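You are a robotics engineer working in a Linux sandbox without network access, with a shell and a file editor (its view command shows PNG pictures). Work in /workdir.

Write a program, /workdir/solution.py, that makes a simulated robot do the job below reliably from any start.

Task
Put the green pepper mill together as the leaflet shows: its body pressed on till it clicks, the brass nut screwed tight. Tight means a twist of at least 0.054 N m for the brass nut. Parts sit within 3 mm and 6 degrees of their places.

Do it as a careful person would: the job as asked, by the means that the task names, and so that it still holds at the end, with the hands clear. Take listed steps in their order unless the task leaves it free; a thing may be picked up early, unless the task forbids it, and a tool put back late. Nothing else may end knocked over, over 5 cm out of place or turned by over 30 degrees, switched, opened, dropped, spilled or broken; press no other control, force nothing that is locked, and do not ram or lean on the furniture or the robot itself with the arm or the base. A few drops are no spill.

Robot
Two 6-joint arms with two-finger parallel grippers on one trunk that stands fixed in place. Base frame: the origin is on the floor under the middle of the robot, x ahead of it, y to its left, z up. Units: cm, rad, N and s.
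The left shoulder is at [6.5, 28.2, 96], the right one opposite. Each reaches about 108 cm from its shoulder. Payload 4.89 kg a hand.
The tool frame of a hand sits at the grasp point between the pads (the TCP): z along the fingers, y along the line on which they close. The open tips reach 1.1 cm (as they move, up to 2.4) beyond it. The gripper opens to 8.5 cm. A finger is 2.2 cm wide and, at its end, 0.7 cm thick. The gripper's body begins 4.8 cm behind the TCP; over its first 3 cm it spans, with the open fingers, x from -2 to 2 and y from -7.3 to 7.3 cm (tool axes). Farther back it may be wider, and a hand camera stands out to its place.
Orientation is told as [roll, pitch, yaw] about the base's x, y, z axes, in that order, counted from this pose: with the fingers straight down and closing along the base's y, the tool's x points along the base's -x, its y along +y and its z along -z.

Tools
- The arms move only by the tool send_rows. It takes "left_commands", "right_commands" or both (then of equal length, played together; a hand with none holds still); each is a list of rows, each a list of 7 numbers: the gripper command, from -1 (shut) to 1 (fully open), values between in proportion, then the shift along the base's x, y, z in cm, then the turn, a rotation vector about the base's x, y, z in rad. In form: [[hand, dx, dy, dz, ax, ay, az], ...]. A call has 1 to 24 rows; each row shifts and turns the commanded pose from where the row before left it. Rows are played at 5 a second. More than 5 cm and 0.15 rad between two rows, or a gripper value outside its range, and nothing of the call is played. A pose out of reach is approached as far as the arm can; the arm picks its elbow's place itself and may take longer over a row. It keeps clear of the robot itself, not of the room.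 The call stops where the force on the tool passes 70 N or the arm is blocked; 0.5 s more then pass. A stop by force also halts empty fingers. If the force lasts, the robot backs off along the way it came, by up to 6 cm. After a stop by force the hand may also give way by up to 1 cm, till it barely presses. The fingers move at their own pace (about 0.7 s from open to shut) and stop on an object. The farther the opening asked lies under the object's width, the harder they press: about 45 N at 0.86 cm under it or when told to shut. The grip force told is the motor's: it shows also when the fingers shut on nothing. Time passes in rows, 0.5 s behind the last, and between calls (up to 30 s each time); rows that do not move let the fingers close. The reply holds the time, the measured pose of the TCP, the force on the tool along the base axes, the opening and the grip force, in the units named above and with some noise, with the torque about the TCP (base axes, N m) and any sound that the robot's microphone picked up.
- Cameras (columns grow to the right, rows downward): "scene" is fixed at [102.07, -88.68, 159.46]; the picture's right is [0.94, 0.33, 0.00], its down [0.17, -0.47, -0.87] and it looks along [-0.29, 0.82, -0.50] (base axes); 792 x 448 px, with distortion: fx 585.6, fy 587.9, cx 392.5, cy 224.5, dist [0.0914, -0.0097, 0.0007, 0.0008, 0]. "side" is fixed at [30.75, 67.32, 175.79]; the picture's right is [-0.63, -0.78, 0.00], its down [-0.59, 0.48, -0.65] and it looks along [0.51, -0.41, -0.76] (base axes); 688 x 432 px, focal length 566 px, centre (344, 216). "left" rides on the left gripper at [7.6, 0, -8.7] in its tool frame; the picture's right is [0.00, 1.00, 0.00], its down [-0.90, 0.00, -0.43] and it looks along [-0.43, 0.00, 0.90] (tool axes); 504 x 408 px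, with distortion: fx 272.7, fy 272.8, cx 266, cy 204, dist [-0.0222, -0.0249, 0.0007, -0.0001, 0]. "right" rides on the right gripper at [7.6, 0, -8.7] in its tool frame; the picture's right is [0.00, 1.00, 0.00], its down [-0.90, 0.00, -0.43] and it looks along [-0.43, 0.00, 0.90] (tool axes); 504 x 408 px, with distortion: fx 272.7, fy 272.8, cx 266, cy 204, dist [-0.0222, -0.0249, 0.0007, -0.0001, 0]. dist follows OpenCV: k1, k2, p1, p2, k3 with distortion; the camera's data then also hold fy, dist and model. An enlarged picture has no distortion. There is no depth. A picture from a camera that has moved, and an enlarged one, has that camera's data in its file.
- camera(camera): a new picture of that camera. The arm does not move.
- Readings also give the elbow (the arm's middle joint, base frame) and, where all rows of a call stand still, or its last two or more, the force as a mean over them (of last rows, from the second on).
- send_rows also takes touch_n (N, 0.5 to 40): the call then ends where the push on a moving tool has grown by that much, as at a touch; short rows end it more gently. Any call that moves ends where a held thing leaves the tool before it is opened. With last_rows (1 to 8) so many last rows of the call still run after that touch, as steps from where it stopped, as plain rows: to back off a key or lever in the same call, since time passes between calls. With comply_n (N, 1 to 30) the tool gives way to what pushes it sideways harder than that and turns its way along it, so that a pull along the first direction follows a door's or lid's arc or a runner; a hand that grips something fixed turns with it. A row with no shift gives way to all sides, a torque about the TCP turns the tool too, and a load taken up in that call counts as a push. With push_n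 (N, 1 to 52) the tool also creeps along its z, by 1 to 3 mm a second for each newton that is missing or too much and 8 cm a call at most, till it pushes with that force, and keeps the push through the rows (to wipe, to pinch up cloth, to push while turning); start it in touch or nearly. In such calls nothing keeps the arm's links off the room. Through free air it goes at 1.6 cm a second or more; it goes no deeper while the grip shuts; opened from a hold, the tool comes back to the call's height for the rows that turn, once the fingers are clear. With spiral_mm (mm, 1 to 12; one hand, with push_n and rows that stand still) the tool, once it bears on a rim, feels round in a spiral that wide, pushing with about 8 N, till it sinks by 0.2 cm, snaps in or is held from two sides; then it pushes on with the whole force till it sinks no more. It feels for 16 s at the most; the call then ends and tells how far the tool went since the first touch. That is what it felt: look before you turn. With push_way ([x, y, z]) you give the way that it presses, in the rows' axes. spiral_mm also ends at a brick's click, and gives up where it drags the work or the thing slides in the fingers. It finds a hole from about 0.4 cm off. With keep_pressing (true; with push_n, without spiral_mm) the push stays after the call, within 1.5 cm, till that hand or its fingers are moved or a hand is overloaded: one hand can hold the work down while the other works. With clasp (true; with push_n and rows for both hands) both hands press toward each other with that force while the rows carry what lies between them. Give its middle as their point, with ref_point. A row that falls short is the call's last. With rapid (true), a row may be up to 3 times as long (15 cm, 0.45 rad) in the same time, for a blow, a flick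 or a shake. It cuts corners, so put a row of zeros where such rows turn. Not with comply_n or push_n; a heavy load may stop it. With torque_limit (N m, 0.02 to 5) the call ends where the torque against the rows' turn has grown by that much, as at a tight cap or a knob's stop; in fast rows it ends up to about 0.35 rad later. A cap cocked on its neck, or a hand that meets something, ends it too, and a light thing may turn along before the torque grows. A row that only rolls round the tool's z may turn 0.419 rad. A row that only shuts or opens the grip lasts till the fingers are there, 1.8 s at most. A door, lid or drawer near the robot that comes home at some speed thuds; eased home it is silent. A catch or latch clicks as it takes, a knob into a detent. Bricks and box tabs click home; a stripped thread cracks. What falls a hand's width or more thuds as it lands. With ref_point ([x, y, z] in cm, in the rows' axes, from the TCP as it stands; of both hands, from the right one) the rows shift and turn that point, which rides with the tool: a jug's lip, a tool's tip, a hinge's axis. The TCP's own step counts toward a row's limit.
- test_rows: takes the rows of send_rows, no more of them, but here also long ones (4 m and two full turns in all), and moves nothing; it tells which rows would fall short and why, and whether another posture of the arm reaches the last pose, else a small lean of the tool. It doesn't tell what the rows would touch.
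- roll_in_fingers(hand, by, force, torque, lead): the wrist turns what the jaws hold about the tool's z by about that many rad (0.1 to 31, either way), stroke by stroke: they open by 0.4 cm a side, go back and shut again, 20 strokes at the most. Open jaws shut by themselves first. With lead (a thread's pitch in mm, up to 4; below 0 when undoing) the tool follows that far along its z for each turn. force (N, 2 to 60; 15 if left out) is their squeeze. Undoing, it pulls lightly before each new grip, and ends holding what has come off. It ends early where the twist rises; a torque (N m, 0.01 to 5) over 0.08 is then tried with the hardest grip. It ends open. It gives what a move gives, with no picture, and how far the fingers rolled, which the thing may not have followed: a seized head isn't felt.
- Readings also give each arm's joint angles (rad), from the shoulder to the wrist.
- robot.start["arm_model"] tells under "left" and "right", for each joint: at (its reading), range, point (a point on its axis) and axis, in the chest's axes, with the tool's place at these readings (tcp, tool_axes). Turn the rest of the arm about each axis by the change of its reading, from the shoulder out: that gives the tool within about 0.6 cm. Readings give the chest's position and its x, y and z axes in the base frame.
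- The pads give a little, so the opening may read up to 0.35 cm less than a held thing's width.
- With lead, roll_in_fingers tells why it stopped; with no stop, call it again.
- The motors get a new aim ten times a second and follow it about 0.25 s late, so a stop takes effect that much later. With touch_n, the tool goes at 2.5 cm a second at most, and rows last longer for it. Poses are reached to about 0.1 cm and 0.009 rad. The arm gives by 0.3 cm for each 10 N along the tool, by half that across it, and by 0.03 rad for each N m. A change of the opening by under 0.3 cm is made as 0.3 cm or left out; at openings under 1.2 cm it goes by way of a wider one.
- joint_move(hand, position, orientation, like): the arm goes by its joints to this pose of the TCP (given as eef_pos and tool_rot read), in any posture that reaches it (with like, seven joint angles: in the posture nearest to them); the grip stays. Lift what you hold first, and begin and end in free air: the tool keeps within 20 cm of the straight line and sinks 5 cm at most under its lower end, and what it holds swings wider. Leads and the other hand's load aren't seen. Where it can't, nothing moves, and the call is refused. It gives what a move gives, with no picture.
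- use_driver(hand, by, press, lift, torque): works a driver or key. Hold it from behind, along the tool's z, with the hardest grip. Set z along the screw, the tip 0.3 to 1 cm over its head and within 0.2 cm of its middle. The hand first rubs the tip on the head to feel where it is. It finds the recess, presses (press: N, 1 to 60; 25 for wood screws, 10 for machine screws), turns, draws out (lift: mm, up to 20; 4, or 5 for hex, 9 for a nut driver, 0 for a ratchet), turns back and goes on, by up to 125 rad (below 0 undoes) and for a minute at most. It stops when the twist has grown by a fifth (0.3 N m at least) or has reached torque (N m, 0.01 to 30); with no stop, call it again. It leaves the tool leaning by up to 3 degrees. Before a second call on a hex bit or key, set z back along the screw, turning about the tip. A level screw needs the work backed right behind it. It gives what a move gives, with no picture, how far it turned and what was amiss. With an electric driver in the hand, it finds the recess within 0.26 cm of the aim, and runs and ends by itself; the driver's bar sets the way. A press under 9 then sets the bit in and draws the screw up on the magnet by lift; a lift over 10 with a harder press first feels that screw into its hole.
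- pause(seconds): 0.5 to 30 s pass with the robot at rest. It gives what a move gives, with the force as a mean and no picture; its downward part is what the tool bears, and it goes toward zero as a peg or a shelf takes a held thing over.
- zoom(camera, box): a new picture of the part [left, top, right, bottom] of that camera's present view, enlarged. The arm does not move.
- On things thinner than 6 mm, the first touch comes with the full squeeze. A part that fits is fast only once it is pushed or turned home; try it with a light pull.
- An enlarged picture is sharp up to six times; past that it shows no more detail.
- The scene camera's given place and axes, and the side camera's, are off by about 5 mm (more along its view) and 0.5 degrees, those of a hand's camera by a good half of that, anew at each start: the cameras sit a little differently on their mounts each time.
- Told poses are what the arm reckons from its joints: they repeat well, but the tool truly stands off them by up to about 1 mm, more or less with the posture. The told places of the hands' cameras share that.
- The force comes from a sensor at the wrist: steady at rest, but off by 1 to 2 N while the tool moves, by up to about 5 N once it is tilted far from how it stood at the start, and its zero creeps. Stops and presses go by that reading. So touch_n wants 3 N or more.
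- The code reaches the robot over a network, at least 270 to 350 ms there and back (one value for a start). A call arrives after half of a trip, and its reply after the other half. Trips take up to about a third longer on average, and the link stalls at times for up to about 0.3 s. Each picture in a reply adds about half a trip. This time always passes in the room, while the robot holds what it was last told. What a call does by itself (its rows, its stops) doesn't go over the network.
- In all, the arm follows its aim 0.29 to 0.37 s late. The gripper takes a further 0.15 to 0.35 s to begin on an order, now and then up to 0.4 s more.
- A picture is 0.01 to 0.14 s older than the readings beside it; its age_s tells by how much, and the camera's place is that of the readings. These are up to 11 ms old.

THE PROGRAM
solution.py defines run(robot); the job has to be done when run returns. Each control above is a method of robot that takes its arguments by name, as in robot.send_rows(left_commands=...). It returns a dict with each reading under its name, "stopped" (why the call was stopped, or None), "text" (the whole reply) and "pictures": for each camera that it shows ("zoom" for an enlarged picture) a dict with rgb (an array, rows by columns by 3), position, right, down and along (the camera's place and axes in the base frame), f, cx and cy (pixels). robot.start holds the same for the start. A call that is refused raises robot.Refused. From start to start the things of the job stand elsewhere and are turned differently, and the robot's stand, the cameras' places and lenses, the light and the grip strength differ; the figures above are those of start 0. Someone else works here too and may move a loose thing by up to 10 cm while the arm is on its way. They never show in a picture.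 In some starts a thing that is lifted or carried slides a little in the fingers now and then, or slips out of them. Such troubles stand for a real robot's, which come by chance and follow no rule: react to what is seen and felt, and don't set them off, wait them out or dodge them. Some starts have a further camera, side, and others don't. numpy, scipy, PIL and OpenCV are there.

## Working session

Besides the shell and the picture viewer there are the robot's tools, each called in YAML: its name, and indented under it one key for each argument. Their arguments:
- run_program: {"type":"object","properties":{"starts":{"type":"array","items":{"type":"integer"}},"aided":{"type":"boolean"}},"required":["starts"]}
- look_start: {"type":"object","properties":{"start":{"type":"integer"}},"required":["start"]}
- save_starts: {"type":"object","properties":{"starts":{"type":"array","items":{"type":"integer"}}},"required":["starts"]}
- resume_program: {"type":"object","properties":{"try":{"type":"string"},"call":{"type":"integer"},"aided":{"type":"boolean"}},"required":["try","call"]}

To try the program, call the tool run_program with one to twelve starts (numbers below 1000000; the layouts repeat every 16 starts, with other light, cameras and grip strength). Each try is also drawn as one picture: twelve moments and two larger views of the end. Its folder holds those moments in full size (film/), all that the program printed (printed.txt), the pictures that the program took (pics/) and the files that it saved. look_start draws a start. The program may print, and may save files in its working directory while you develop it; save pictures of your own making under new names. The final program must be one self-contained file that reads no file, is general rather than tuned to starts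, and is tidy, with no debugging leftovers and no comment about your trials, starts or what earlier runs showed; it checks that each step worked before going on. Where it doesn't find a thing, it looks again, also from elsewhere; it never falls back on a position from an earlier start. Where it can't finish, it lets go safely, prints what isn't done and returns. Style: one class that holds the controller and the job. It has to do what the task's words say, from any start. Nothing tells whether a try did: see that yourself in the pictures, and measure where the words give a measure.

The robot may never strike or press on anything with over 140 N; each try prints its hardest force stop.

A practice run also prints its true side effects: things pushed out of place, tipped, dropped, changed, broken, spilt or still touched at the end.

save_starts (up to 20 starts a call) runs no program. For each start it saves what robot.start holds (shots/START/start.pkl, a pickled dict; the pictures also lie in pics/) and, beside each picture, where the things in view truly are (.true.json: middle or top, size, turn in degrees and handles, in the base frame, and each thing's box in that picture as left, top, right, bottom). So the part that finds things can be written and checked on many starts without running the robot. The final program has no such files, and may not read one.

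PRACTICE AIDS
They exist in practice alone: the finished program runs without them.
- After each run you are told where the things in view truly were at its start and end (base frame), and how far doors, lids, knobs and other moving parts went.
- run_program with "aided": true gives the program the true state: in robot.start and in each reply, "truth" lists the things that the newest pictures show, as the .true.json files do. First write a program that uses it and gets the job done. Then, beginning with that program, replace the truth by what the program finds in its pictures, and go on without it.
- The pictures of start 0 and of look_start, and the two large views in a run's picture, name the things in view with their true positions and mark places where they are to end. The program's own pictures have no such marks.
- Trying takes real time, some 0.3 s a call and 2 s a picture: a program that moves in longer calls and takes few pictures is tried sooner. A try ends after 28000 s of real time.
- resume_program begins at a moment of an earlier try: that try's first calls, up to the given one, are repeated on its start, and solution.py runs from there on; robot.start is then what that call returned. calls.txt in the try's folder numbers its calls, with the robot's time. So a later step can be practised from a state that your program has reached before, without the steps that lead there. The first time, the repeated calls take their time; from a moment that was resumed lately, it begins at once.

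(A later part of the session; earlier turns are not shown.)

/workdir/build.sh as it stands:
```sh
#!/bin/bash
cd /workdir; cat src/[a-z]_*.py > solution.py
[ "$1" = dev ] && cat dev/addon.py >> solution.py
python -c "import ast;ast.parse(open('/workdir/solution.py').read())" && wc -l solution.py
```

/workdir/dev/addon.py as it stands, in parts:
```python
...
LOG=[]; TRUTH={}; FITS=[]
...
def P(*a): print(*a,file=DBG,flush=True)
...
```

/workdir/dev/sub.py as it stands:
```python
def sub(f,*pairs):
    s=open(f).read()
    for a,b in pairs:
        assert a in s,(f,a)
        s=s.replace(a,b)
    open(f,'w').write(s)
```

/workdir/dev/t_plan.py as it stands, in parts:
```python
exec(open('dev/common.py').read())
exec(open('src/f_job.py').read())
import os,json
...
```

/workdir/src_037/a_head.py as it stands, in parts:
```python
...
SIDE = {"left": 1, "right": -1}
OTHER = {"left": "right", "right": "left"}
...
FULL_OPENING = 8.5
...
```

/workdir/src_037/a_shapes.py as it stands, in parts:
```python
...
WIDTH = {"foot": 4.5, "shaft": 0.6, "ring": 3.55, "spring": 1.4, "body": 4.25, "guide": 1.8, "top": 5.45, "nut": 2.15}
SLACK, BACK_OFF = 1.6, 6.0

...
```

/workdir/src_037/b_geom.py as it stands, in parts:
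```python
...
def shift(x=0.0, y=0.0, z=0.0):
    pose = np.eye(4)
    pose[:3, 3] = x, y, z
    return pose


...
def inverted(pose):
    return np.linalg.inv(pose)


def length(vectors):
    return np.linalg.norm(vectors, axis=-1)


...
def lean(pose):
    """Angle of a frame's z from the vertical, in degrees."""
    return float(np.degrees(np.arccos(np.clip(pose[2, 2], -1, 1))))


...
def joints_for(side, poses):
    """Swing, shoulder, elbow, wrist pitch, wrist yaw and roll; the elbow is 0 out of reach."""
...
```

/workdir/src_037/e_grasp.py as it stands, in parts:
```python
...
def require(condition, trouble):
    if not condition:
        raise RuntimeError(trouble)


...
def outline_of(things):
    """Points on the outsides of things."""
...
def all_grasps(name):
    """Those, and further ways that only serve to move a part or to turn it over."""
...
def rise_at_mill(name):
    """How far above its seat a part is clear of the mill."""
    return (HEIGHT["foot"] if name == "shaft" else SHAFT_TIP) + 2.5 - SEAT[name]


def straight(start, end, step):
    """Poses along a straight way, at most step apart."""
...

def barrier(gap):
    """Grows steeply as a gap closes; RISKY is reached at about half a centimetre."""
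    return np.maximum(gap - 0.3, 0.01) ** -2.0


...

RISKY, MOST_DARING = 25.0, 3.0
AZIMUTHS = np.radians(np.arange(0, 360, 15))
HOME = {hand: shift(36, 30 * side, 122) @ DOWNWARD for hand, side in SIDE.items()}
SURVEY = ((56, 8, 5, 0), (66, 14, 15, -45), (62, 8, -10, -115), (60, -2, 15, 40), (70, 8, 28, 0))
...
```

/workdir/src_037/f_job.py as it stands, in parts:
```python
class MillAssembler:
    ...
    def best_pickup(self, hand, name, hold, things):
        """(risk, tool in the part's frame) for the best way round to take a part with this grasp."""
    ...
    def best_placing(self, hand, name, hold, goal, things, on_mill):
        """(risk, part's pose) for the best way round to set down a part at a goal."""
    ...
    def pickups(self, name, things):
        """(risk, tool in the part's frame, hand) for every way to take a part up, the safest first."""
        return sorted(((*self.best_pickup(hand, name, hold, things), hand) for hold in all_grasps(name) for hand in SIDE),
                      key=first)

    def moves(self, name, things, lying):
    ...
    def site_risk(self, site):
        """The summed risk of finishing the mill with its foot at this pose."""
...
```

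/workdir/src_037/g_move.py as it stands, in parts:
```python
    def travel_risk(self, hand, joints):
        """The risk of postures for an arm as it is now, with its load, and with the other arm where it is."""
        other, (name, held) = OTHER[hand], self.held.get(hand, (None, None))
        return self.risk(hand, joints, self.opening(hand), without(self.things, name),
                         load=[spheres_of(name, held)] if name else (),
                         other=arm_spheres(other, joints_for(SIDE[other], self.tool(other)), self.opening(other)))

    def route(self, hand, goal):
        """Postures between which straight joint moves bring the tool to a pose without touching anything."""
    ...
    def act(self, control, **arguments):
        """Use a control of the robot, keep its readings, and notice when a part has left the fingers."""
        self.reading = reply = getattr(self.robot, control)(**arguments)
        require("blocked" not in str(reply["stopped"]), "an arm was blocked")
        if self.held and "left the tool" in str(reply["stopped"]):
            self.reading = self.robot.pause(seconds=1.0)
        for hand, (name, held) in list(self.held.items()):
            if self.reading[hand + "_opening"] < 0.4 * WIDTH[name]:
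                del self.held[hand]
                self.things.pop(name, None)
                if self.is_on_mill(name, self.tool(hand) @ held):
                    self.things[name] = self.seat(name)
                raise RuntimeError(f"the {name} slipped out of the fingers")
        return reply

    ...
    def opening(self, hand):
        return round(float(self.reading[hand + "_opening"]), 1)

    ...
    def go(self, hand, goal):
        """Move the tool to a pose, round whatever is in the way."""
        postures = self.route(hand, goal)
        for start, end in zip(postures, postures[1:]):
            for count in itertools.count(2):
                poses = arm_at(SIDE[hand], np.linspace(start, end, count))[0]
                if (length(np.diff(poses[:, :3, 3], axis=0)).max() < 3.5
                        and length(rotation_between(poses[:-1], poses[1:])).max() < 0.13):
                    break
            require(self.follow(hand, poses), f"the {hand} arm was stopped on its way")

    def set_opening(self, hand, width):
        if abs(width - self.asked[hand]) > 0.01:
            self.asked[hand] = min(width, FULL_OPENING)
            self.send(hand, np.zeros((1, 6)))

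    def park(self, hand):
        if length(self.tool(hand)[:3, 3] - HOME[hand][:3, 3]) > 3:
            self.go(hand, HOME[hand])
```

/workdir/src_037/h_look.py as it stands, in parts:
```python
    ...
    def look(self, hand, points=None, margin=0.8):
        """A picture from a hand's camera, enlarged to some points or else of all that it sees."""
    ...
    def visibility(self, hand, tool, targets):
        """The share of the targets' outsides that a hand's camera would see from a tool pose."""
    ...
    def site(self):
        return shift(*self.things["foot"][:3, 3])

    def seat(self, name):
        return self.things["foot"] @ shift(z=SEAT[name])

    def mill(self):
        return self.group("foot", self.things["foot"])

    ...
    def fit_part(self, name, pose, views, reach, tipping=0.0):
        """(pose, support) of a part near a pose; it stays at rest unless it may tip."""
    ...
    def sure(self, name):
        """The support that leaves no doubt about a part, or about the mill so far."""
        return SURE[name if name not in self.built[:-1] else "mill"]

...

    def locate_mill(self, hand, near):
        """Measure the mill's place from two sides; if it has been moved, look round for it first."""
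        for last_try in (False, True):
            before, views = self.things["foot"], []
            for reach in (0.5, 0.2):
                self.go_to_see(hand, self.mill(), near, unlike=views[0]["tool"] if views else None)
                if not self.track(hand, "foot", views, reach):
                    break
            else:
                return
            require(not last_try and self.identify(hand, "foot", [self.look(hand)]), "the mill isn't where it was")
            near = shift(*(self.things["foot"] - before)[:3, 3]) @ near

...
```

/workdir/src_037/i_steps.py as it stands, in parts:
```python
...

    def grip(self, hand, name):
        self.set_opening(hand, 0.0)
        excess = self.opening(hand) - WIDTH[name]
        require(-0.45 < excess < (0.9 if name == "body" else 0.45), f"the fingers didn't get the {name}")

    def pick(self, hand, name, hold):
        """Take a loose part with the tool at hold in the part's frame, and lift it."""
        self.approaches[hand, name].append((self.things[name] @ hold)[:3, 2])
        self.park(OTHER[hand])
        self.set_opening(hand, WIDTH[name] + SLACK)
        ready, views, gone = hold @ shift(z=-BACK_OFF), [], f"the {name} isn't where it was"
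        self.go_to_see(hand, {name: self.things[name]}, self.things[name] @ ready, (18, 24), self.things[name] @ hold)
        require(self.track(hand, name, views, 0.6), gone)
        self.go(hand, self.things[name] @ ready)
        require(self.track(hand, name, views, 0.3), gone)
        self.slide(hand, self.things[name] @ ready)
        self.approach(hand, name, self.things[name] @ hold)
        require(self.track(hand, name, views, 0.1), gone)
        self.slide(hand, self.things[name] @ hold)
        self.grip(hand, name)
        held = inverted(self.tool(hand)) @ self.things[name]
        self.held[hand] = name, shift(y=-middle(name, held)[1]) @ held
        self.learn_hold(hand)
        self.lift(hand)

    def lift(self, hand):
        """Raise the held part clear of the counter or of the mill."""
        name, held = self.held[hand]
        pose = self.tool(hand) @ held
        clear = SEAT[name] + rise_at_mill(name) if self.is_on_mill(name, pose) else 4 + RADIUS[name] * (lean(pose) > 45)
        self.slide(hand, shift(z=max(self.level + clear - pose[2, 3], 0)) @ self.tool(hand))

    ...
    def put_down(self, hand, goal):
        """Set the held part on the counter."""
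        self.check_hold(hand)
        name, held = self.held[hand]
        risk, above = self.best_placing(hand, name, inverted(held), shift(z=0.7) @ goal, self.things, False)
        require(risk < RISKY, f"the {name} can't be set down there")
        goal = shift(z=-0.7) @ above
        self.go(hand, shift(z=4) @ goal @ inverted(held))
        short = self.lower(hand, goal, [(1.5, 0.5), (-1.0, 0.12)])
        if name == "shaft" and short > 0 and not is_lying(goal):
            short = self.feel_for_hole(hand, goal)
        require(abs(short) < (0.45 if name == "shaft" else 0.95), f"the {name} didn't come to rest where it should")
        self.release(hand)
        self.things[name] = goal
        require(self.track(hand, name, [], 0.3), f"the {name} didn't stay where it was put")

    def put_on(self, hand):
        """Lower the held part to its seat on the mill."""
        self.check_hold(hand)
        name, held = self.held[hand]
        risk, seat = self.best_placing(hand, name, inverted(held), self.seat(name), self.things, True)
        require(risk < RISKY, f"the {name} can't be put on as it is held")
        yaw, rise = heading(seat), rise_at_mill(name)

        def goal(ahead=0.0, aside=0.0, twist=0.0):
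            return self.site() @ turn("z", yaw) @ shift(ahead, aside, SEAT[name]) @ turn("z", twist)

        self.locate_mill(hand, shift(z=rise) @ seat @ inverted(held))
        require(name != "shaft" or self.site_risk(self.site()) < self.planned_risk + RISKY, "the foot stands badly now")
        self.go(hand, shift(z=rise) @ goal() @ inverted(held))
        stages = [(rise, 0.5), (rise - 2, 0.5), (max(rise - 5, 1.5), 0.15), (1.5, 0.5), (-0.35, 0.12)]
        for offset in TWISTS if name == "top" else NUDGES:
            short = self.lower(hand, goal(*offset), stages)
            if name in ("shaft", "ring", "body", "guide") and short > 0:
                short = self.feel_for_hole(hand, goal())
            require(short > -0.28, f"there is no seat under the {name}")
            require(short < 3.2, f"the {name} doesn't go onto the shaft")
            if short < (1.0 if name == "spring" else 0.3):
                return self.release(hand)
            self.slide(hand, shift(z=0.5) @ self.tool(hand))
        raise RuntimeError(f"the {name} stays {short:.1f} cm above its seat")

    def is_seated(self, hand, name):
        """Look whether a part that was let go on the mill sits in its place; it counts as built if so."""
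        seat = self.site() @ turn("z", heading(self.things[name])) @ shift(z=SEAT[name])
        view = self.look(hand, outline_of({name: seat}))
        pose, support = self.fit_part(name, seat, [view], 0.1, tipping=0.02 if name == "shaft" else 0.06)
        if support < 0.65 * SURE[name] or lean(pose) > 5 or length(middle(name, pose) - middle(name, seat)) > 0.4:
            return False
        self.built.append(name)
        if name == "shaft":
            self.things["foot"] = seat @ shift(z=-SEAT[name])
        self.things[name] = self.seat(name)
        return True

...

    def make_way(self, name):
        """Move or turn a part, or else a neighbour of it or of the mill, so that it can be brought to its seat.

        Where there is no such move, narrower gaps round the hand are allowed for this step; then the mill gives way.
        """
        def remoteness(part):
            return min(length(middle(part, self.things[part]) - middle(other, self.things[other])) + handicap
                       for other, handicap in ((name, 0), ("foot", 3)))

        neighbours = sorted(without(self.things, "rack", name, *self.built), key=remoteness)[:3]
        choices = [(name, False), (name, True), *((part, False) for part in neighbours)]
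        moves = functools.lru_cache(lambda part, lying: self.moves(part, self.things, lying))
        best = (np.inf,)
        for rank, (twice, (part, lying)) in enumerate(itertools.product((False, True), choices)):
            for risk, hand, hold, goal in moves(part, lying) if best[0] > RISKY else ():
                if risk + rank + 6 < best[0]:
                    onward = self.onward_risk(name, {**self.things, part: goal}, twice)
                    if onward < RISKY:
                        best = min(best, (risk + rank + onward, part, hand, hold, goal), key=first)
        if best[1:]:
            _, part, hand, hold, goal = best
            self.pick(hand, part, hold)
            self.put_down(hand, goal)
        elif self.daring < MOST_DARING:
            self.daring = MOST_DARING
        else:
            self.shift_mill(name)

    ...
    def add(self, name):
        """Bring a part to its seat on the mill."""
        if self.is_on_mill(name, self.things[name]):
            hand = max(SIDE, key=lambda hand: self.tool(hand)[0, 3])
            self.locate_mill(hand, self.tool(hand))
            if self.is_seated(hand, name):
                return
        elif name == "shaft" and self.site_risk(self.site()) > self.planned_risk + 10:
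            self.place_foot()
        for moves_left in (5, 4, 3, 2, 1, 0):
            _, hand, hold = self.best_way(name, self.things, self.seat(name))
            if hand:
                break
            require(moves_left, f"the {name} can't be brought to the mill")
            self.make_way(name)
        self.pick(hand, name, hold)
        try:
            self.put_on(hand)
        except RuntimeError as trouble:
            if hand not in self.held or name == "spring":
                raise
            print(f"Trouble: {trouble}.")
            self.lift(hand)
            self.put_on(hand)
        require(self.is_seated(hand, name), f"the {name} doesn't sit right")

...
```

```bash
cd /workdir; python3 - <<'E'
import sys; sys.path.insert(0,'dev')
from sub import sub
sub('src/f_job.py',("""        return sorted(((*self.best_pickup(hand, name, hold, things), hand) for hold in all_grasps(name) for hand in SIDE),
                      key=first)
""","""        ways = [(*self.best_pickup(hand, name, hold, things), hand) for hold in all_grasps(name) for hand in SIDE]
        return sorted(ways, key=first)
"""))
sub('src/a_shapes.py',("SLACK, BACK_OFF = 1.6, 6.0","SLACK, SQUEEZE, BACK_OFF = 1.6, 0.5, 6.0"))
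sub('src/e_grasp.py',('''def barrier(gap):''','''def level_ways(start, goal):
    """Ways between two poses that run level, at various heights, and change height at various places."""
    line, lowest = straight(start, goal, 1.0), min(start[2, 3], goal[2, 3])
    for share, climb in itertools.product((0, 0.25, 0.5, 0.75, 1), (0, 4, 9, 16)):
        between = line[int(share * (len(line) - 1))]
        before, after = (max(end[2, 3], lowest + climb) for end in (start, goal))
        corners = [start, *(shift(z=height - pose[2, 3]) @ pose for pose, height in
                            ((start, before), (between, before), (between, after), (goal, after))), goal]
        yield np.concatenate([[start], *(straight(a, b, CARRY_STEP)[1:] for a, b in zip(corners, corners[1:])
                                         if not np.allclose(a, b))])


def barrier(gap):'''),("RISKY, MOST_DARING = 25.0, 3.0\n","RISKY, MOST_DARING = 25.0, 3.0\nFREE_STEP, CARRY_STEP = 3.5, 1.5\n"))
sub('src/g_move.py',('''            if self.reading[hand + "_opening"] < 0.4 * WIDTH[name]:''','''            if self.reading[hand + "_grip_force"] < 4 or self.opening(hand) < 0.4 * WIDTH[name]:'''),
('''        postures = self.route(hand, goal)
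''','''        postures, step = self.route(hand, goal), CARRY_STEP if hand in self.held else FREE_STEP
'''),(".max() < 3.5",".max() < step"),
('''    def set_opening(self''','''    def carry(self, hand, goal):
        """Bring the held part to a pose: slowly, no higher than need be, and well inside the counter's edge."""
        best, tool = (np.inf, None), goal @ inverted(self.held[hand][1])
        for poses in level_ways(self.tool(hand), tool):
            joints = joints_for(SIDE[hand], poses)
            risks = self.travel_risk(hand, joints)
            if risks.max() <= max(4.0, 1.05 * risks[[0, -1]].max()) < 8 * RISKY and abs(np.diff(joints.T)).max() < 0.4:
                fall = (poses[:, 2, 3] - self.level) * (1 + 10 / np.maximum(poses[:, 0, 3] - self.edge, 2))
                best = min(best, ((fall + 25 * risks).sum(), poses), key=first)
        if best[1] is None:
            self.go(hand, tool)
        else:
            require(self.follow(hand, best[1]), f"the {hand} arm was stopped on its way")

    def set_opening(self'''))
sub('src/i_steps.py',('''    def grip(self, hand, name):
        self.set_opening(hand, 0.0)
        excess = self.opening(hand) - WIDTH[name]
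        require(-0.45 < excess < (0.9 if name == "body" else 0.45), f"the fingers didn't get the {name}")
''','''    def grip(self, hand, name, squeeze=FULL_OPENING):
        """Shut the fingers on a part, aiming so far under its width."""
        self.set_opening(hand, max(WIDTH[name] - squeeze, 0.0))
        excess = self.opening(hand) - WIDTH[name]
        require(-0.45 < excess < (0.9 if name == "body" else 0.45) and self.reading[hand + "_grip_force"] > 8,
                f"the fingers didn't get the {name}")
'''),('''        self.grip(hand, name)
        held = inverted''','''        self.grip(hand, name, FULL_OPENING if name in ("foot", "body") else SQUEEZE)
        held = inverted'''),
("        self.go(hand, shift(z=4) @ goal @ inverted(held))\n","        self.carry(hand, shift(z=4) @ goal)\n"),
('''        self.locate_mill(hand, shift(z=rise) @ seat @ inverted(held))
        require(name != "shaft" or self.site_risk(self.site()) < self.planned_risk + RISKY, "the foot stands badly now")
        self.go(hand, shift(z=rise) @ goal() @ inverted(held))
''','''        self.carry(hand, shift(z=rise) @ goal())
        if not self.sees_mill(hand):
            self.locate_mill(hand, self.tool(hand))
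            self.carry(hand, shift(z=rise) @ goal())
'''),
('''        self.pick(hand, name, hold)
        try:
''','''        seat = self.best_placing(hand, name, hold, self.seat(name), self.things, True)[1]
        self.park(OTHER[hand])
        self.locate_mill(hand, shift(z=rise_at_mill(name)) @ seat @ hold)
        require(length((self.seat(name) - seat)[:3, 3]) < 2, "the mill has been moved")
        self.pick(hand, name, hold)
        try:
'''),
('''            self.lift(hand)
            self.put_on(hand)
''','''            self.lift(hand)
            self.locate_mill(hand, self.tool(hand))
            self.put_on(hand)
'''))
sub('src/h_look.py',('''    def locate_mill(self, hand, near):''','''    def sees_mill(self, hand):
        """Whether one look shows the mill where it was measured."""
        view = self.look(hand, outline_of(self.mill()), margin=1.2)
        pose, support = self.fit_part("foot", self.things["foot"], [view], 0.3)
        return support > 0.75 * self.sure("foot") and length((pose - self.things["foot"])[:3, 3]) < 0.6

    def locate_mill(self, hand, near):'''))
sub('dev/addon.py',('''    def is_seated(s''','''    def sees_mill(s,hand):
        for h in (OTHER[hand],hand):
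            del FITS[:]; r=super().sees_mill(h); P('    SEES','own' if h==hand else 'idle',s.held[hand][0],r,f'#{len(LOG)-1}',np.array(FITS),f'vis {s.visibility(h,s.tool(h),s.mill()):.2f}')
            if r: ok=True
        return 'ok' in locals()
    def follow(s,hand,poses,**k):
        s.path=poses; return super().follow(hand,poses,**k)
    def carry(s,hand,goal):
        n=s.robot.n; s.went=False; a=s.tool(hand); super().carry(hand,goal); P('    carry','FALLBACK' if s.went else '',len(s.path),'rows; from',a[:3,3],'z',s.path[::4,2,3].round()-90)
    def go(s,hand,goal):
        s.went=True; return super().go(hand,goal)
    def act(s,control,**a):
        held=dict(s.held)
        try: return super().act(control,**a)
        except RuntimeError as e:
            if 'slipped' in str(e):
                for h,(n,p) in held.items(): P('    SLIP',n,(s.tool(h)@p)[:3,3],f'lean {lean(s.tool(h)@p):.0f} edge {s.edge}',s.reading[h+'_opening'],s.reading[h+'_grip_force'])
            raise
    def is_seated(s'''))
E
grep -n "def add" -A32 src/i_steps.py | head -40; ./build.sh dev; awk 'length>120' src/*.py
```

```text
195:    def add(self, name):
196-        """Bring a part to its seat on the mill."""
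197-        if self.is_on_mill(name, self.things[name]):
198-            hand = max(SIDE, key=lambda hand: self.tool(hand)[0, 3])
199-            self.locate_mill(hand, self.tool(hand))
200-            if self.is_seated(hand, name):
201-                return
202-        elif name == "shaft" and self.site_risk(self.site()) > self.planned_risk + 10:
203-            self.place_foot()
204-        for moves_left in (5, 4, 3, 2, 1, 0):
205-            _, hand, hold = self.best_way(name, self.things, self.seat(name))
206-            if hand:
207-                break
208-            require(moves_left, f"the {name} can't be brought to the mill")
209-            self.make_way(name)
210-        seat = self.best_placing(hand, name, hold, self.seat(name), self.things, True)[1]
211-        self.park(OTHER[hand])
212-        self.locate_mill(hand, shift(z=rise_at_mill(name)) @ seat @ hold)
213-        require(length((self.seat(name) - seat)[:3, 3]) < 2, "the mill has been moved")
214-        self.pick(hand, name, hold)
215-        try:
216-            self.put_on(hand)
217-        except RuntimeError as trouble:
218-            if hand not in self.held or name == "spring":
219-                raise
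220-            print(f"Trouble: {trouble}.")
221-            self.lift(hand)
222-            self.locate_mill(hand, self.tool(hand))
223-            self.put_on(hand)
224-        require(self.is_seated(hand, name), f"the {name} doesn't sit right")
225-
226-    def press_body(self):
227-        """Press on the body's rim with two fingertips until it clicks."""
2036 solution.py
```

```bash
cd /workdir; python3 - <<'E'
import sys; sys.path.insert(0,'dev')
from sub import sub
sub('src/i_steps.py',('''            self.locate_mill(hand, self.tool(hand))
            self.carry(hand, shift(z=rise) @ goal())
''','''            self.locate_mill(hand, self.tool(hand))
            require(name != "shaft" or not self.stands_badly(), "the foot stands badly now")
            self.carry(hand, shift(z=rise) @ goal())
'''),('''        elif name == "shaft" and self.site_risk(self.site()) > self.planned_risk + 10:''','''        elif name == "shaft" and self.stands_badly():'''),
('''    def make_way(self''','''    def stands_badly(self):
        return self.site_risk(self.site()) > self.planned_risk + 10

    def make_way(self'''))
E
./build.sh dev
```

```text
2040 solution.py
```

run_program:
  starts: [112,113,114,115,116,117,118,119,120,121,124,126]
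  aided: true

```text
start 112: the program ran to its end; ended at 993 s after 444 calls; force stops 0; side effects: none; picture: runs/038_start112/film.png
truly, at the start (base frame, cm): mill foot middle [82.5, 7.3, 91.3], turned -104.0 degrees; mill shaft middle [90.5, -10.0, 99.7], turned -90.0 degrees; grinding ring middle [87.2, 19.5, 90.9], turned -161.0 degrees; mill spring middle [81.2, -18.9, 91.2], turned -92.0 degrees; shaft guide middle [71.6, 19.5, 91.3], turned 53.0 degrees; green mill top middle [72.6, 3.8, 92.2], turned 130.0 degrees; green mill body middle [78.8, -9.2, 92.7], turned 110.0 degrees; brass nut middle [83.5, 0.8, 90.8], turned 7.0 degrees; leaflet middle [82.2, 46.9, 103.3], turned -89.0 degrees; dish cloth middle [81.7, -33.2, 90.1], its own corners [[69.6, -20.8, 90.3], [69.1, -44.4, 90.1], [93.0, -45.1, 90.1], [93.5, -21.4, 90.1]], 100% lying open
truly, at the end (base frame, cm): mill foot middle [74.0, 12.2, 91.3], turned 91.0 degrees; mill shaft middle [74.0, 12.2, 99.6], turned -64.0 degrees; grinding ring middle [74.0, 12.3, 92.5], turned 107.0 degrees; mill spring middle [74.0, 12.1, 94.4], turned -178.0 degrees; shaft guide middle [74.0, 12.2, 102.9], turned 100.0 degrees; green mill top middle [74.0, 12.2, 105.3], turned 27.0 degrees; green mill body middle [74.0, 12.2, 97.2], turned -150.0 degrees; brass nut middle [74.0, 12.2, 108.3], turned -10.0 degrees
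truly, parts that move: salt mill head turns from 0 (shut) to 360 (open) degrees: 0 at the start, 0 to 0 on the way, 0 at the end; salt mill nut turns from 0 (shut) to 180 (open) degrees: 0 at the start, 0 to 0 on the way, 0 at the end; kitchen scale tare button slides from 0 (shut) to 2 (open) mm: -0 at the start, -0 to -0 on the way, -0 at the end; kettle switch turns from 0 (shut) to 14 (open) degrees: 0 at the start, 0 to 0 on the way, 0 at the end
Trouble: the ring slipped out of the fingers.
Trouble: the nut slipped out of the fingers.
Trouble: the nut slipped out of the fingers.

start 113: the program ran to its end; ended at 741 s after 316 calls; force stops 0; side effects: none; picture: runs/038_start113/film.png
truly, at the start (base frame, cm): mill foot middle [71.3, 0.0, 91.3], turned -156.0 degrees; mill shaft middle [75.5, -10.0, 99.7], turned -90.0 degrees; grinding ring middle [73.6, -17.8, 90.9], turned -76.0 degrees; mill spring middle [64.6, -3.7, 91.2], turned -131.0 degrees; shaft guide middle [61.8, -9.8, 91.3], turned 154.0 degrees; green mill top middle [72.0, 11.0, 92.2], turned -32.0 degrees; green mill body middle [56.5, 17.5, 92.7], turned -53.0 degrees; brass nut middle [60.1, -16.7, 90.8], turned -128.0 degrees; leaflet middle [65.2, 46.9, 103.3], turned -88.0 degrees; dish cloth middle [66.7, -33.2, 90.1], its own corners [[54.6, -20.8, 90.3], [54.1, -44.5, 90.1], [78.0, -45.1, 90.1], [78.5, -21.4, 90.1]], 100% lying open; shaft rack middle [75.5, -10.0, 90.9], turned -90.0 degrees
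truly, at the end (base frame, cm): mill foot middle [71.1, -0.1, 91.3], turned -158.0 degrees; mill shaft middle [71.1, -0.1, 99.6], turned -80.0 degrees; grinding ring middle [71.1, 0.0, 92.5], turned -165.0 degrees; mill spring middle [71.0, -0.1, 94.4], turned -140.0 degrees; shaft guide middle [71.1, -0.1, 102.9], turned 111.0 degrees; green mill top middle [71.2, -0.1, 105.3], turned 11.0 degrees; green mill body middle [71.1, -0.1, 97.2], turned 178.0 degrees; brass nut middle [71.1, -0.1, 108.3], turned -116.0 degrees; leaflet middle [65.2, 46.9, 103.3], turned -88.0 degrees; dish cloth middle [66.7, -33.2, 90.1], its own corners [[54.6, -20.8, 90.3], [54.1, -44.5, 90.1], [78.0, -45.1, 90.1], [78.5, -21.4, 90.1]], 100% lying open
truly, parts that move: salt mill nut turns from 0 (shut) to 180 (open) degrees: 0 at the start, 0 to 0 on the way, 0 at the end; salt mill head turns from 0 (shut) to 360 (open) degrees: 0 at the start, 0 to 0 on the way, 0 at the end; kitchen scale tare button slides from 0 (shut) to 2 (open) mm: -0 at the start, -0 to -0 on the way, -0 at the end; kettle switch turns from 0 (shut) to 14 (open) degrees: 0 at the start, 0 to 0 on the way, 0 at the end

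start 114: the program ran to its end; ended at 790 s after 328 calls; force stops 0; side effects: none; picture: runs/038_start114/film.png
truly, at the start (base frame, cm): mill foot middle [81.8, 5.8, 91.3], turned -6.0 degrees; mill shaft middle [85.5, -5.0, 99.7], turned -90.0 degrees; grinding ring middle [65.0, 17.0, 90.9], turned 167.0 degrees; mill spring middle [75.0, -0.5, 91.2], turned 56.0 degrees; shaft guide middle [68.1, -4.2, 91.3], turned -24.0 degrees; green mill top middle [74.2, 15.2, 92.2], turned -161.0 degrees; green mill body middle [67.1, 5.8, 92.7], turned 168.0 degrees; brass nut middle [84.5, 23.0, 90.8], turned -151.0 degrees; leaflet middle [75.3, 50.7, 103.3], turned -87.0 degrees
truly, at the end (base frame, cm): mill foot middle [70.0, 23.0, 91.3], turned 142.0 degrees; mill shaft middle [70.1, 23.0, 99.6], turned -68.0 degrees; grinding ring middle [70.0, 23.0, 92.5], turned 136.0 degrees; mill spring middle [70.1, 23.1, 94.4], turned -25.0 degrees; shaft guide middle [70.0, 23.0, 102.9], turned -9.0 degrees; green mill top middle [70.1, 23.0, 105.3], turned 113.0 degrees; green mill body middle [70.0, 23.0, 97.2], turned -118.0 degrees; brass nut middle [70.1, 23.0, 108.3], turned 175.0 degrees
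truly, parts that move: salt mill head turns from 0 (shut) to 360 (open) degrees: 0 at the start, 0 to 0 on the way, 0 at the end; salt mill nut turns from 0 (shut) to 180 (open) degrees: 0 at the start, 0 to 0 on the way, 0 at the end; kitchen scale tare button slides from 0 (shut) to 2 (open) mm: -0 at the start, -0 to -0 on the way, -0 at the end; kettle switch turns from 0 (shut) to 14 (open) degrees: 0 at the start, 0 to 0 on the way, 0 at the end

start 115: the program ran to its end; ended at 872 s after 385 calls; force stops 0; side effects: none; picture: runs/038_start115/film.png
truly, at the start (base frame, cm): mill foot middle [78.2, -2.5, 91.3], turned 174.0 degrees; mill shaft middle [71.8, -11.9, 99.7], turned -98.0 degrees; grinding ring middle [70.0, -22.2, 90.9], turned 29.0 degrees; mill spring middle [71.8, -5.4, 91.2], turned 11.0 degrees; shaft guide middle [79.5, -10.3, 91.3], turned 3.0 degrees; green mill top middle [69.2, 11.4, 92.2], turned 39.0 degrees; green mill body middle [79.9, 10.8, 92.7], turned -49.0 degrees; brass nut middle [67.6, 2.9, 90.8], turned 62.0 degrees; dish cloth middle [76.7, -38.2, 90.1], its own corners [[64.6, -25.8, 90.3], [64.1, -49.5, 90.1], [88.0, -50.1, 90.1], [88.5, -26.4, 90.1]], 100% lying open; shaft rack middle [71.8, -11.9, 90.9], turned -98.0 degrees
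truly, at the end (base frame, cm): mill foot middle [75.9, -20.6, 91.3], turned -81.0 degrees; mill shaft middle [75.9, -20.7, 99.6], turned -84.0 degrees; grinding ring middle [75.9, -20.7, 92.5], turned 135.0 degrees; mill spring middle [75.9, -20.6, 94.4], turned -118.0 degrees; shaft guide middle [76.0, -20.7, 102.9], turned 105.0 degrees; green mill top middle [76.0, -20.7, 105.3], turned 95.0 degrees; green mill body middle [75.9, -20.6, 97.2], turned 177.0 degrees; brass nut middle [75.9, -20.7, 108.3], turned 63.0 degrees
truly, parts that move: salt mill nut turns from 0 (shut) to 180 (open) degrees: 0 at the start, 0 to 0 on the way, 0 at the end; salt mill head turns from 0 (shut) to 360 (open) degrees: 0 at the start, 0 to 0 on the way, 0 at the end; kettle switch turns from 0 (shut) to 14 (open) degrees: 0 at the start, 0 to 0 on the way, 0 at the end; kitchen scale tare button slides from 0 (shut) to 2 (open) mm: -0 at the start, -0 to -0 on the way, -0 at the end
Trouble: the top isn't where it was.

start 116: the program ran to its end; ended at 811 s after 333 calls; force stops 0; side effects: none; picture: runs/038_start116/film.png
truly, at the start (base frame, cm): mill foot middle [82.7, 0.9, 91.3], turned 141.0 degrees; mill shaft middle [82.0, -15.8, 99.7], turned -126.0 degrees; grinding ring middle [80.2, -7.2, 90.9], turned 165.0 degrees; mill spring middle [83.5, 8.2, 91.2], turned -85.0 degrees; shaft guide middle [70.9, 17.3, 91.3], turned 174.0 degrees; green mill top middle [72.0, -12.0, 92.2], turned -112.0 degrees; green mill body middle [84.6, 15.1, 92.7], turned -169.0 degrees; brass nut middle [73.1, 4.2, 90.8], turned -156.0 degrees; shaft rack middle [82.0, -15.8, 90.9], turned -126.0 degrees; dish cloth middle [81.7, -33.2,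 90.1], its own corners [[69.6, -20.8, 90.3], [69.1, -44.4, 90.1], [93.0, -45.1, 90.1], [93.5, -21.4, 90.1]], 100% lying open
truly, at the end (base frame, cm): mill foot middle [73.5, -2.8, 91.3], turned 20.0 degrees; mill shaft middle [73.5, -2.8, 99.6], turned -117.0 degrees; grinding ring middle [73.6, -2.8, 92.5], turned 89.0 degrees; mill spring middle [73.6, -2.8, 94.4], turned -136.0 degrees; shaft guide middle [73.6, -2.7, 102.9], turned 168.0 degrees; green mill top middle [73.5, -2.7, 105.3], turned 154.0 degrees; green mill body middle [73.5, -2.8, 97.2], turned 148.0 degrees; brass nut middle [73.5, -2.8, 108.3], turned -94.0 degrees
truly, parts that move: salt mill head turns from 0 (shut) to 360 (open) degrees: 0 at the start, 0 to 0 on the way, 0 at the end; salt mill nut turns from 0 (shut) to 180 (open) degrees: 0 at the start, 0 to 0 on the way, 0 at the end

start 117: the program ran to its end; ended at 850 s after 365 calls; force stops 0; side effects: none; picture: runs/038_start117/film.png
truly, at the start (base frame, cm): mill foot middle [71.5, -4.8, 91.3], turned 35.0 degrees; mill shaft middle [72.2, -25.5, 99.7], turned -103.0 degrees; grinding ring middle [73.2, -16.5, 90.9], turned -54.0 degrees; mill spring middle [62.6, -2.3, 91.2], turned 59.0 degrees; shaft guide middle [62.4, -18.2, 91.3], turned 137.0 degrees; green mill top middle [57.0, -3.1, 92.2], turned -80.0 degrees; green mill body middle [71.9, 6.0, 95.6], turned -101.0 degrees; brass nut middle [61.8, -25.2, 90.8], turned 106.0 degrees; leaflet middle [66.2, 32.8, 103.3], turned -89.0 degrees; dish cloth middle [66.7, -43.2, 90.1], its own corners [[54.6, -30.8, 90.3], [54.1, -54.5, 90.1], [78.0, -55.1, 90.1], [78.5, -31.4, 90.1]], 100% lying open; shaft rack middle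 [72.2, -25.5, 90.9], turned -103.0 degrees; salt mill nut middle [93.0, 29.0, 108.4], turned to 0.0 degrees (shut 0.0, open 180.0); salt mill head middle [93.0, 29.0, 105.2], turned to 0.0 degrees (shut 0.0, open 360.0)
truly, at the end (base frame, cm): mill foot middle [71.6, -4.7, 91.3], turned 35.0 degrees; mill shaft middle [71.6, -4.7, 99.6], turned -67.0 degrees; grinding ring middle [71.5, -4.8, 92.5], turned -83.0 degrees; mill spring middle [71.7, -4.7, 94.4], turned 35.0 degrees; shaft guide middle [71.6, -4.7, 102.9], turned 167.0 degrees; green mill top middle [71.6, -4.6, 105.3], turned 115.0 degrees; green mill body middle [71.6, -4.7, 97.2], turned -105.0 degrees; brass nut middle [71.6, -4.7, 108.3], turned 96.0 degrees; leaflet middle [66.2, 32.8, 103.3], turned -89.0 degrees
truly, parts that move: salt mill nut turns from 0 (shut) to 180 (open) degrees: 0 at the start, 0 to 0 on the way, 0 at the end; salt mill head turns from 0 (shut) to 360 (open) degrees: 0 at the start, 0 to 0 on the way, 0 at the end; kitchen scale tare button slides from 0 (shut) to 2 (open) mm: -0 at the start, -0 to -0 on the way, -0 at the end; kettle switch turns from 0 (shut) to 14 (open) degrees: 0 at the start, 0 to 0 on the way, 0 at the end
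Trouble: the nut isn't where it was.

start 118: the program ran to its end; ended at 804 s after 328 calls; force stops 0; side effects: none; picture: runs/038_start118/film.png
truly, at the start (base frame, cm): mill foot middle [72.0, 0.1, 91.3], turned 135.0 degrees; mill shaft middle [80.1, -12.1, 99.7], turned -83.0 degrees; grinding ring middle [68.9, -13.5, 90.9], turned -106.0 degrees; mill spring middle [65.0, 3.1, 91.2], turned -152.0 degrees; shaft guide middle [63.2, -7.1, 91.3], turned 58.0 degrees; green mill top middle [69.9, 9.9, 92.2], turned -93.0 degrees; green mill body middle [77.8, 14.2, 92.7], turned 89.0 degrees; brass nut middle [63.1, 16.4, 90.8], turned -13.0 degrees; dish cloth middle [71.7, -33.2, 90.1], its own corners [[59.6, -20.8, 90.3], [59.1, -44.5, 90.1], [83.0, -45.1, 90.1], [83.5, -21.4, 90.1]], 100% lying open; shaft rack middle [80.1, -12.1, 90.9], turned -83.0 degrees
truly, at the end (base frame, cm): mill foot middle [72.0, 0.1, 91.3], turned 135.0 degrees; mill shaft middle [72.0, 0.1, 99.6], turned -78.0 degrees; grinding ring middle [72.0, 0.0, 92.5], turned -47.0 degrees; mill spring middle [72.0, 0.0, 94.4], turned -158.0 degrees; shaft guide middle [72.0, 0.0, 102.9], turned -90.0 degrees; green mill top middle [71.9, 0.1, 105.3], turned -77.0 degrees; green mill body middle [72.0, 0.1, 97.2], turned 180.0 degrees; brass nut middle [72.0, 0.1, 108.3], turned -46.0 degrees
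truly, parts that move: salt mill nut turns from 0 (shut) to 180 (open) degrees: 0 at the start, 0 to 0 on the way, 0 at the end; salt mill head turns from 0 (shut) to 360 (open) degrees: 0 at the start, 0 to 0 on the way, 0 at the end; kitchen scale tare button slides from 0 (shut) to 2 (open) mm: -0 at the start, -0 to -0 on the way, -0 at the end; kettle switch turns from 0 (shut) to 14 (open) degrees: 0 at the start, 0 to 0 on the way, 0 at the end

start 119: the program ran to its end; ended at 779 s after 335 calls; force stops 0; side effects: none; picture: runs/038_start119/film.png
truly, at the start (base frame, cm): mill foot middle [76.4, 5.6, 91.3], turned -88.0 degrees; mill shaft middle [78.7, -4.7, 99.7], turned -103.0 degrees; grinding ring middle [70.1, -6.2, 90.9], turned -165.0 degrees; mill spring middle [71.2, -1.1, 91.2], turned -157.0 degrees; shaft guide middle [63.6, 0.4, 91.3], turned 133.0 degrees; green mill top middle [70.6, 16.2, 92.2], turned 166.0 degrees; green mill body middle [80.0, 14.0, 95.6], turned -90.0 degrees; brass nut middle [65.2, -18.6, 90.8], turned 117.0 degrees; leaflet middle [71.0, 44.6, 103.3], turned -86.0 degrees; dish cloth middle [71.7, -33.2, 90.1], its own corners [[59.6, -20.8, 90.3], [59.1, -44.4, 90.1], [83.0, -45.1, 90.1], [83.5, -21.4, 90.1]], 100% lying open
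truly, at the end (base frame, cm): mill foot middle [77.3, -15.0, 91.3], turned -28.0 degrees; mill shaft middle [77.3, -15.1, 99.6], turned -127.0 degrees; grinding ring middle [77.3, -15.0, 92.5], turned -150.0 degrees; mill spring middle [77.3, -15.1, 94.4], turned -166.0 degrees; shaft guide middle [77.3, -15.0, 102.9], turned 117.0 degrees; green mill top middle [77.3, -15.0, 105.3], turned 143.0 degrees; green mill body middle [77.3, -15.0, 97.2], turned -105.0 degrees; brass nut middle [77.3, -15.1, 108.3], turned 5.0 degrees; leaflet middle [71.0, 44.6, 103.3], turned -86.0 degrees
truly, parts that move: salt mill nut turns from 0 (shut) to 180 (open) degrees: 0 at the start, 0 to 0 on the way, 0 at the end; salt mill head turns from 0 (shut) to 360 (open) degrees: 0 at the start, 0 to 0 on the way, 0 at the end; kettle switch turns from 0 (shut) to 14 (open) degrees: 0 at the start, 0 to 0 on the way, 0 at the end; kitchen scale tare button slides from 0 (shut) to 2 (open) mm: -0 at the start, -0 to -0 on the way, -0 at the end

start 120: the program ran to its end; ended at 716 s after 311 calls; force stops 0; side effects: none; picture: runs/038_start120/film.png
truly, at the start (base frame, cm): mill foot middle [71.6, -1.1, 91.3], turned -163.0 degrees; mill shaft middle [73.1, -16.7, 99.7], turned -56.0 degrees; grinding ring middle [60.9, -20.8, 90.9], turned 143.0 degrees; mill spring middle [64.0, 3.8, 91.2], turned -34.0 degrees; shaft guide middle [57.7, 12.9, 91.3], turned -180.0 degrees; green mill top middle [65.8, 11.7, 92.2], turned 38.0 degrees; green mill body middle [74.4, 10.5, 95.6], turned -88.0 degrees; brass nut middle [64.1, -9.6, 90.8], turned -144.0 degrees; leaflet middle [66.6, 38.8, 103.3], turned -87.0 degrees; dish cloth middle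 [66.7, -38.2, 90.1], its own corners [[54.6, -25.8, 90.3], [54.1, -49.4, 90.1], [78.0, -50.1, 90.1], [78.5, -26.4, 90.1]], 100% lying open; shaft rack middle [73.1, -16.7, 90.9], turned -56.0 degrees
truly, at the end (base frame, cm): mill foot middle [71.7, -1.1, 91.3], turned -163.0 degrees; mill shaft middle [71.7, -1.1, 99.6], turned -53.0 degrees; grinding ring middle [71.7, -1.1, 92.5], turned 155.0 degrees; mill spring middle [71.7, -1.2, 94.4], turned -35.0 degrees; shaft guide middle [71.7, -1.1, 102.9], turned -92.0 degrees; green mill top middle [71.7, -1.1, 105.3], turned 37.0 degrees; green mill body middle [71.7, -1.1, 97.2], turned -81.0 degrees; brass nut middle [71.7, -1.1, 108.3], turned -122.0 degrees; leaflet middle [66.6, 38.8, 103.3], turned -87.0 degrees
truly, parts that move: salt mill head turns from 0 (shut) to 360 (open) degrees: 0 at the start, 0 to 0 on the way, 0 at the end; salt mill nut turns from 0 (shut) to 180 (open) degrees: 0 at the start, 0 to 0 on the way, 0 at the end; kitchen scale tare button slides from 0 (shut) to 2 (open) mm: -0 at the start, -0 to -0 on the way, -0 at the end; kettle switch turns from 0 (shut) to 14 (open) degrees: 0 at the start, 0 to 0 on the way, 0 at the end

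start 121: the program ran to its end; ended at 670 s after 331 calls; force stops 0; side effects: none; picture: runs/038_start121/film.png
truly, at the start (base frame, cm): mill foot middle [65.4, 13.0, 91.3], turned 62.0 degrees; mill shaft middle [73.6, -5.1, 99.7], turned -122.0 degrees; grinding ring middle [57.2, 14.9, 90.9], turned 162.0 degrees; mill spring middle [72.6, 2.8, 91.2], turned 71.0 degrees; shaft guide middle [64.1, 0.4, 91.3], turned 71.0 degrees; green mill top middle [65.7, 22.3, 92.2], turned 9.0 degrees; green mill body middle [74.7, 21.1, 95.6], turned -87.0 degrees; brass nut middle [57.5, 4.0, 90.8], turned -60.0 degrees; leaflet middle [68.0, 49.0, 103.3], turned -90.0 degrees; salt mill nut middle [93.0, 44.0, 108.4], turned to 0.0 degrees (shut 0.0, open 180.0); salt mill head middle [93.0, 44.0, 105.2], turned to 0.0 degrees (shut 0.0, open 360.0); shaft rack middle [73.6, -5.1, 90.9], turned -122.0 degrees; salt mill middle [93.0, 44.0, 96.3], turned -90.0 degrees; dish cloth middle [66.7, -28.2, 90.1], its own corners [[54.6, -15.8, 90.3], [54.1, -39.5, 90.1], [78.0, -40.1, 90.1], [78.5, -16.4, 90.1]], 100% lying open
truly, at the end (base frame, cm): mill foot middle [64.0, 2.5, 91.3], turned 59.0 degrees; mill shaft middle [64.1, 2.5, 99.6], turned -106.0 degrees; grinding ring middle [64.0, 2.5, 92.5], turned 145.0 degrees; mill spring middle [64.2, 2.5, 94.4], turned 64.0 degrees; shaft guide middle [63.5, -10.7, 91.2], turned -84.0 degrees; green mill top middle [65.7, 22.3, 92.2], turned 9.0 degrees; green mill body middle [64.0, 2.5, 97.2], turned -136.0 degrees; brass nut middle [57.5, 4.0, 90.8], turned -60.0 degrees; leaflet middle [68.0, 49.0, 103.3], turned -90.0 degrees; dish cloth middle [66.7, -28.2, 90.1], its own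 corners [[54.6, -15.8, 90.3], [54.1, -39.5, 90.1], [78.0, -40.1, 90.1], [78.5, -16.4, 90.1]], 100% lying open
truly, parts that move: salt mill nut turns from 0 (shut) to 180 (open) degrees: 0 at the start, 0 to 0 on the way, 0 at the end; salt mill head turns from 0 (shut) to 360 (open) degrees: 0 at the start, 0 to 0 on the way, 0 at the end; kitchen scale tare button slides from 0 (shut) to 2 (open) mm: -0 at the start, -0 to -0 on the way, -0 at the end; kettle switch turns from 0 (shut) to 14 (open) degrees: 0 at the start, 0 to 0 on the way, 0 at the end
Trouble: the foot slipped out of the fingers.
Trouble: the spring isn't where it was.
Trouble: no hand can get at the guide.
Trouble: no hand can get at the guide.
Trouble: no hand can get at the guide.
Trouble: no hand can get at the guide.
Trouble: no hand can get at the guide.
Not done: put on the guide, put on the top, put on the nut, tighten the nut.

start 124: the program ran to its end; ended at 922 s after 404 calls; force stops 0; side effects: none; picture: runs/038_start124/film.png
truly, at the start (base frame, cm): mill foot middle [81.8, 9.9, 91.3], turned -166.0 degrees; mill shaft middle [89.0, 0.4, 99.7], turned -81.0 degrees; grinding ring middle [77.9, -1.7, 90.9], turned 16.0 degrees; mill spring middle [76.8, -6.9, 91.2], turned 176.0 degrees; shaft guide middle [72.2, 12.0, 91.3], turned 12.0 degrees; green mill top middle [76.9, 24.4, 92.2], turned 68.0 degrees; green mill body middle [89.7, 22.4, 95.6], turned -94.0 degrees; brass nut middle [86.5, -8.3, 90.8], turned -61.0 degrees; dish cloth middle [81.7, -23.2, 90.1], its own corners [[69.6, -10.8, 90.3], [69.1, -34.5, 90.1], [93.0, -35.1, 90.1], [93.5, -11.4, 90.1]], 100% lying open
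truly, at the end (base frame, cm): mill foot middle [73.5, 4.2, 91.3], turned -179.0 degrees; mill shaft middle [73.5, 4.2, 99.6], turned -62.0 degrees; grinding ring middle [73.5, 4.1, 92.5], turned -43.0 degrees; mill spring middle [73.4, 4.1, 94.4], turned 178.0 degrees; shaft guide middle [73.5, 4.2, 102.9], turned 53.0 degrees; green mill top middle [73.5, 4.2, 105.3], turned 28.0 degrees; green mill body middle [73.5, 4.2, 97.2], turned -140.0 degrees; brass nut middle [73.5, 4.2, 108.3], turned -103.0 degrees
truly, parts that move: salt mill head turns from 0 (shut) to 360 (open) degrees: 0 at the start, 0 to 0 on the way, 0 at the end; kitchen scale tare button slides from 0 (shut) to 2 (open) mm: -0 at the start, -0 to -0 on the way, -0 at the end; kettle switch turns from 0 (shut) to 14 (open) degrees: 0 at the start, 0 to 0 on the way, 0 at the end; salt mill nut turns from 0 (shut) to 180 (open) degrees: 0 at the start, 0 to 0 on the way, 0 at the end
Trouble: the hand met something on its way to the foot.
Trouble: the spring slipped out of the fingers.

start 126: the program ran to its end; ended at 902 s after 386 calls; force stops 0; side effects: none; picture: runs/038_start126/film.png
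truly, at the start (base frame, cm): mill foot middle [85.7, 5.9, 91.3], turned -87.0 degrees; mill shaft middle [86.0, -5.0, 99.7], turned -64.0 degrees; grinding ring middle [73.5, -10.5, 90.9], turned 54.0 degrees; mill spring middle [79.5, -14.3, 91.2], turned 60.0 degrees; shaft guide middle [74.6, 2.0, 91.3], turned -92.0 degrees; green mill top middle [76.1, 16.8, 92.2], turned -19.0 degrees; green mill body middle [85.1, 16.5, 92.7], turned 83.0 degrees; brass nut middle [78.8, 10.5, 90.8], turned 86.0 degrees; dish cloth middle [81.7, -33.2, 90.1], its own corners [[69.6, -20.8, 90.3], [69.1, -44.5, 90.1], [93.0, -45.1, 90.1], [93.5, -21.4, 90.1]], 100% lying open; leaflet middle [81.0, 44.6, 103.3], turned -94.0 degrees
truly, at the end (base frame, cm): mill foot middle [72.6, -4.1, 91.3], turned -87.0 degrees; mill shaft middle [72.6, -4.1, 99.6], turned -65.0 degrees; grinding ring middle [72.7, -4.1, 92.5], turned -9.0 degrees; mill spring middle [72.7, -4.1, 94.4], turned -3.0 degrees; shaft guide middle [72.7, -4.1, 102.9], turned -15.0 degrees; green mill top middle [72.6, -4.1, 105.3], turned -153.0 degrees; green mill body middle [72.6, -4.1, 97.2], turned 163.0 degrees; brass nut middle [72.6, -4.1, 108.3], turned 81.0 degrees
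truly, parts that move: salt mill head turns from 0 (shut) to 360 (open) degrees: 0 at the start, 0 to 0 on the way, 0 at the end; salt mill nut turns from 0 (shut) to 180 (open) degrees: 0 at the start, 0 to 0 on the way, 0 at the end; kitchen scale tare button slides from 0 (shut) to 2 (open) mm: -0 at the start, -0 to -0 on the way, -0 at the end; kettle switch turns from 0 (shut) to 14 (open) degrees: 0 at the start, 0 to 0 on the way, 0 at the end
Trouble: the spring isn't where it was.
```

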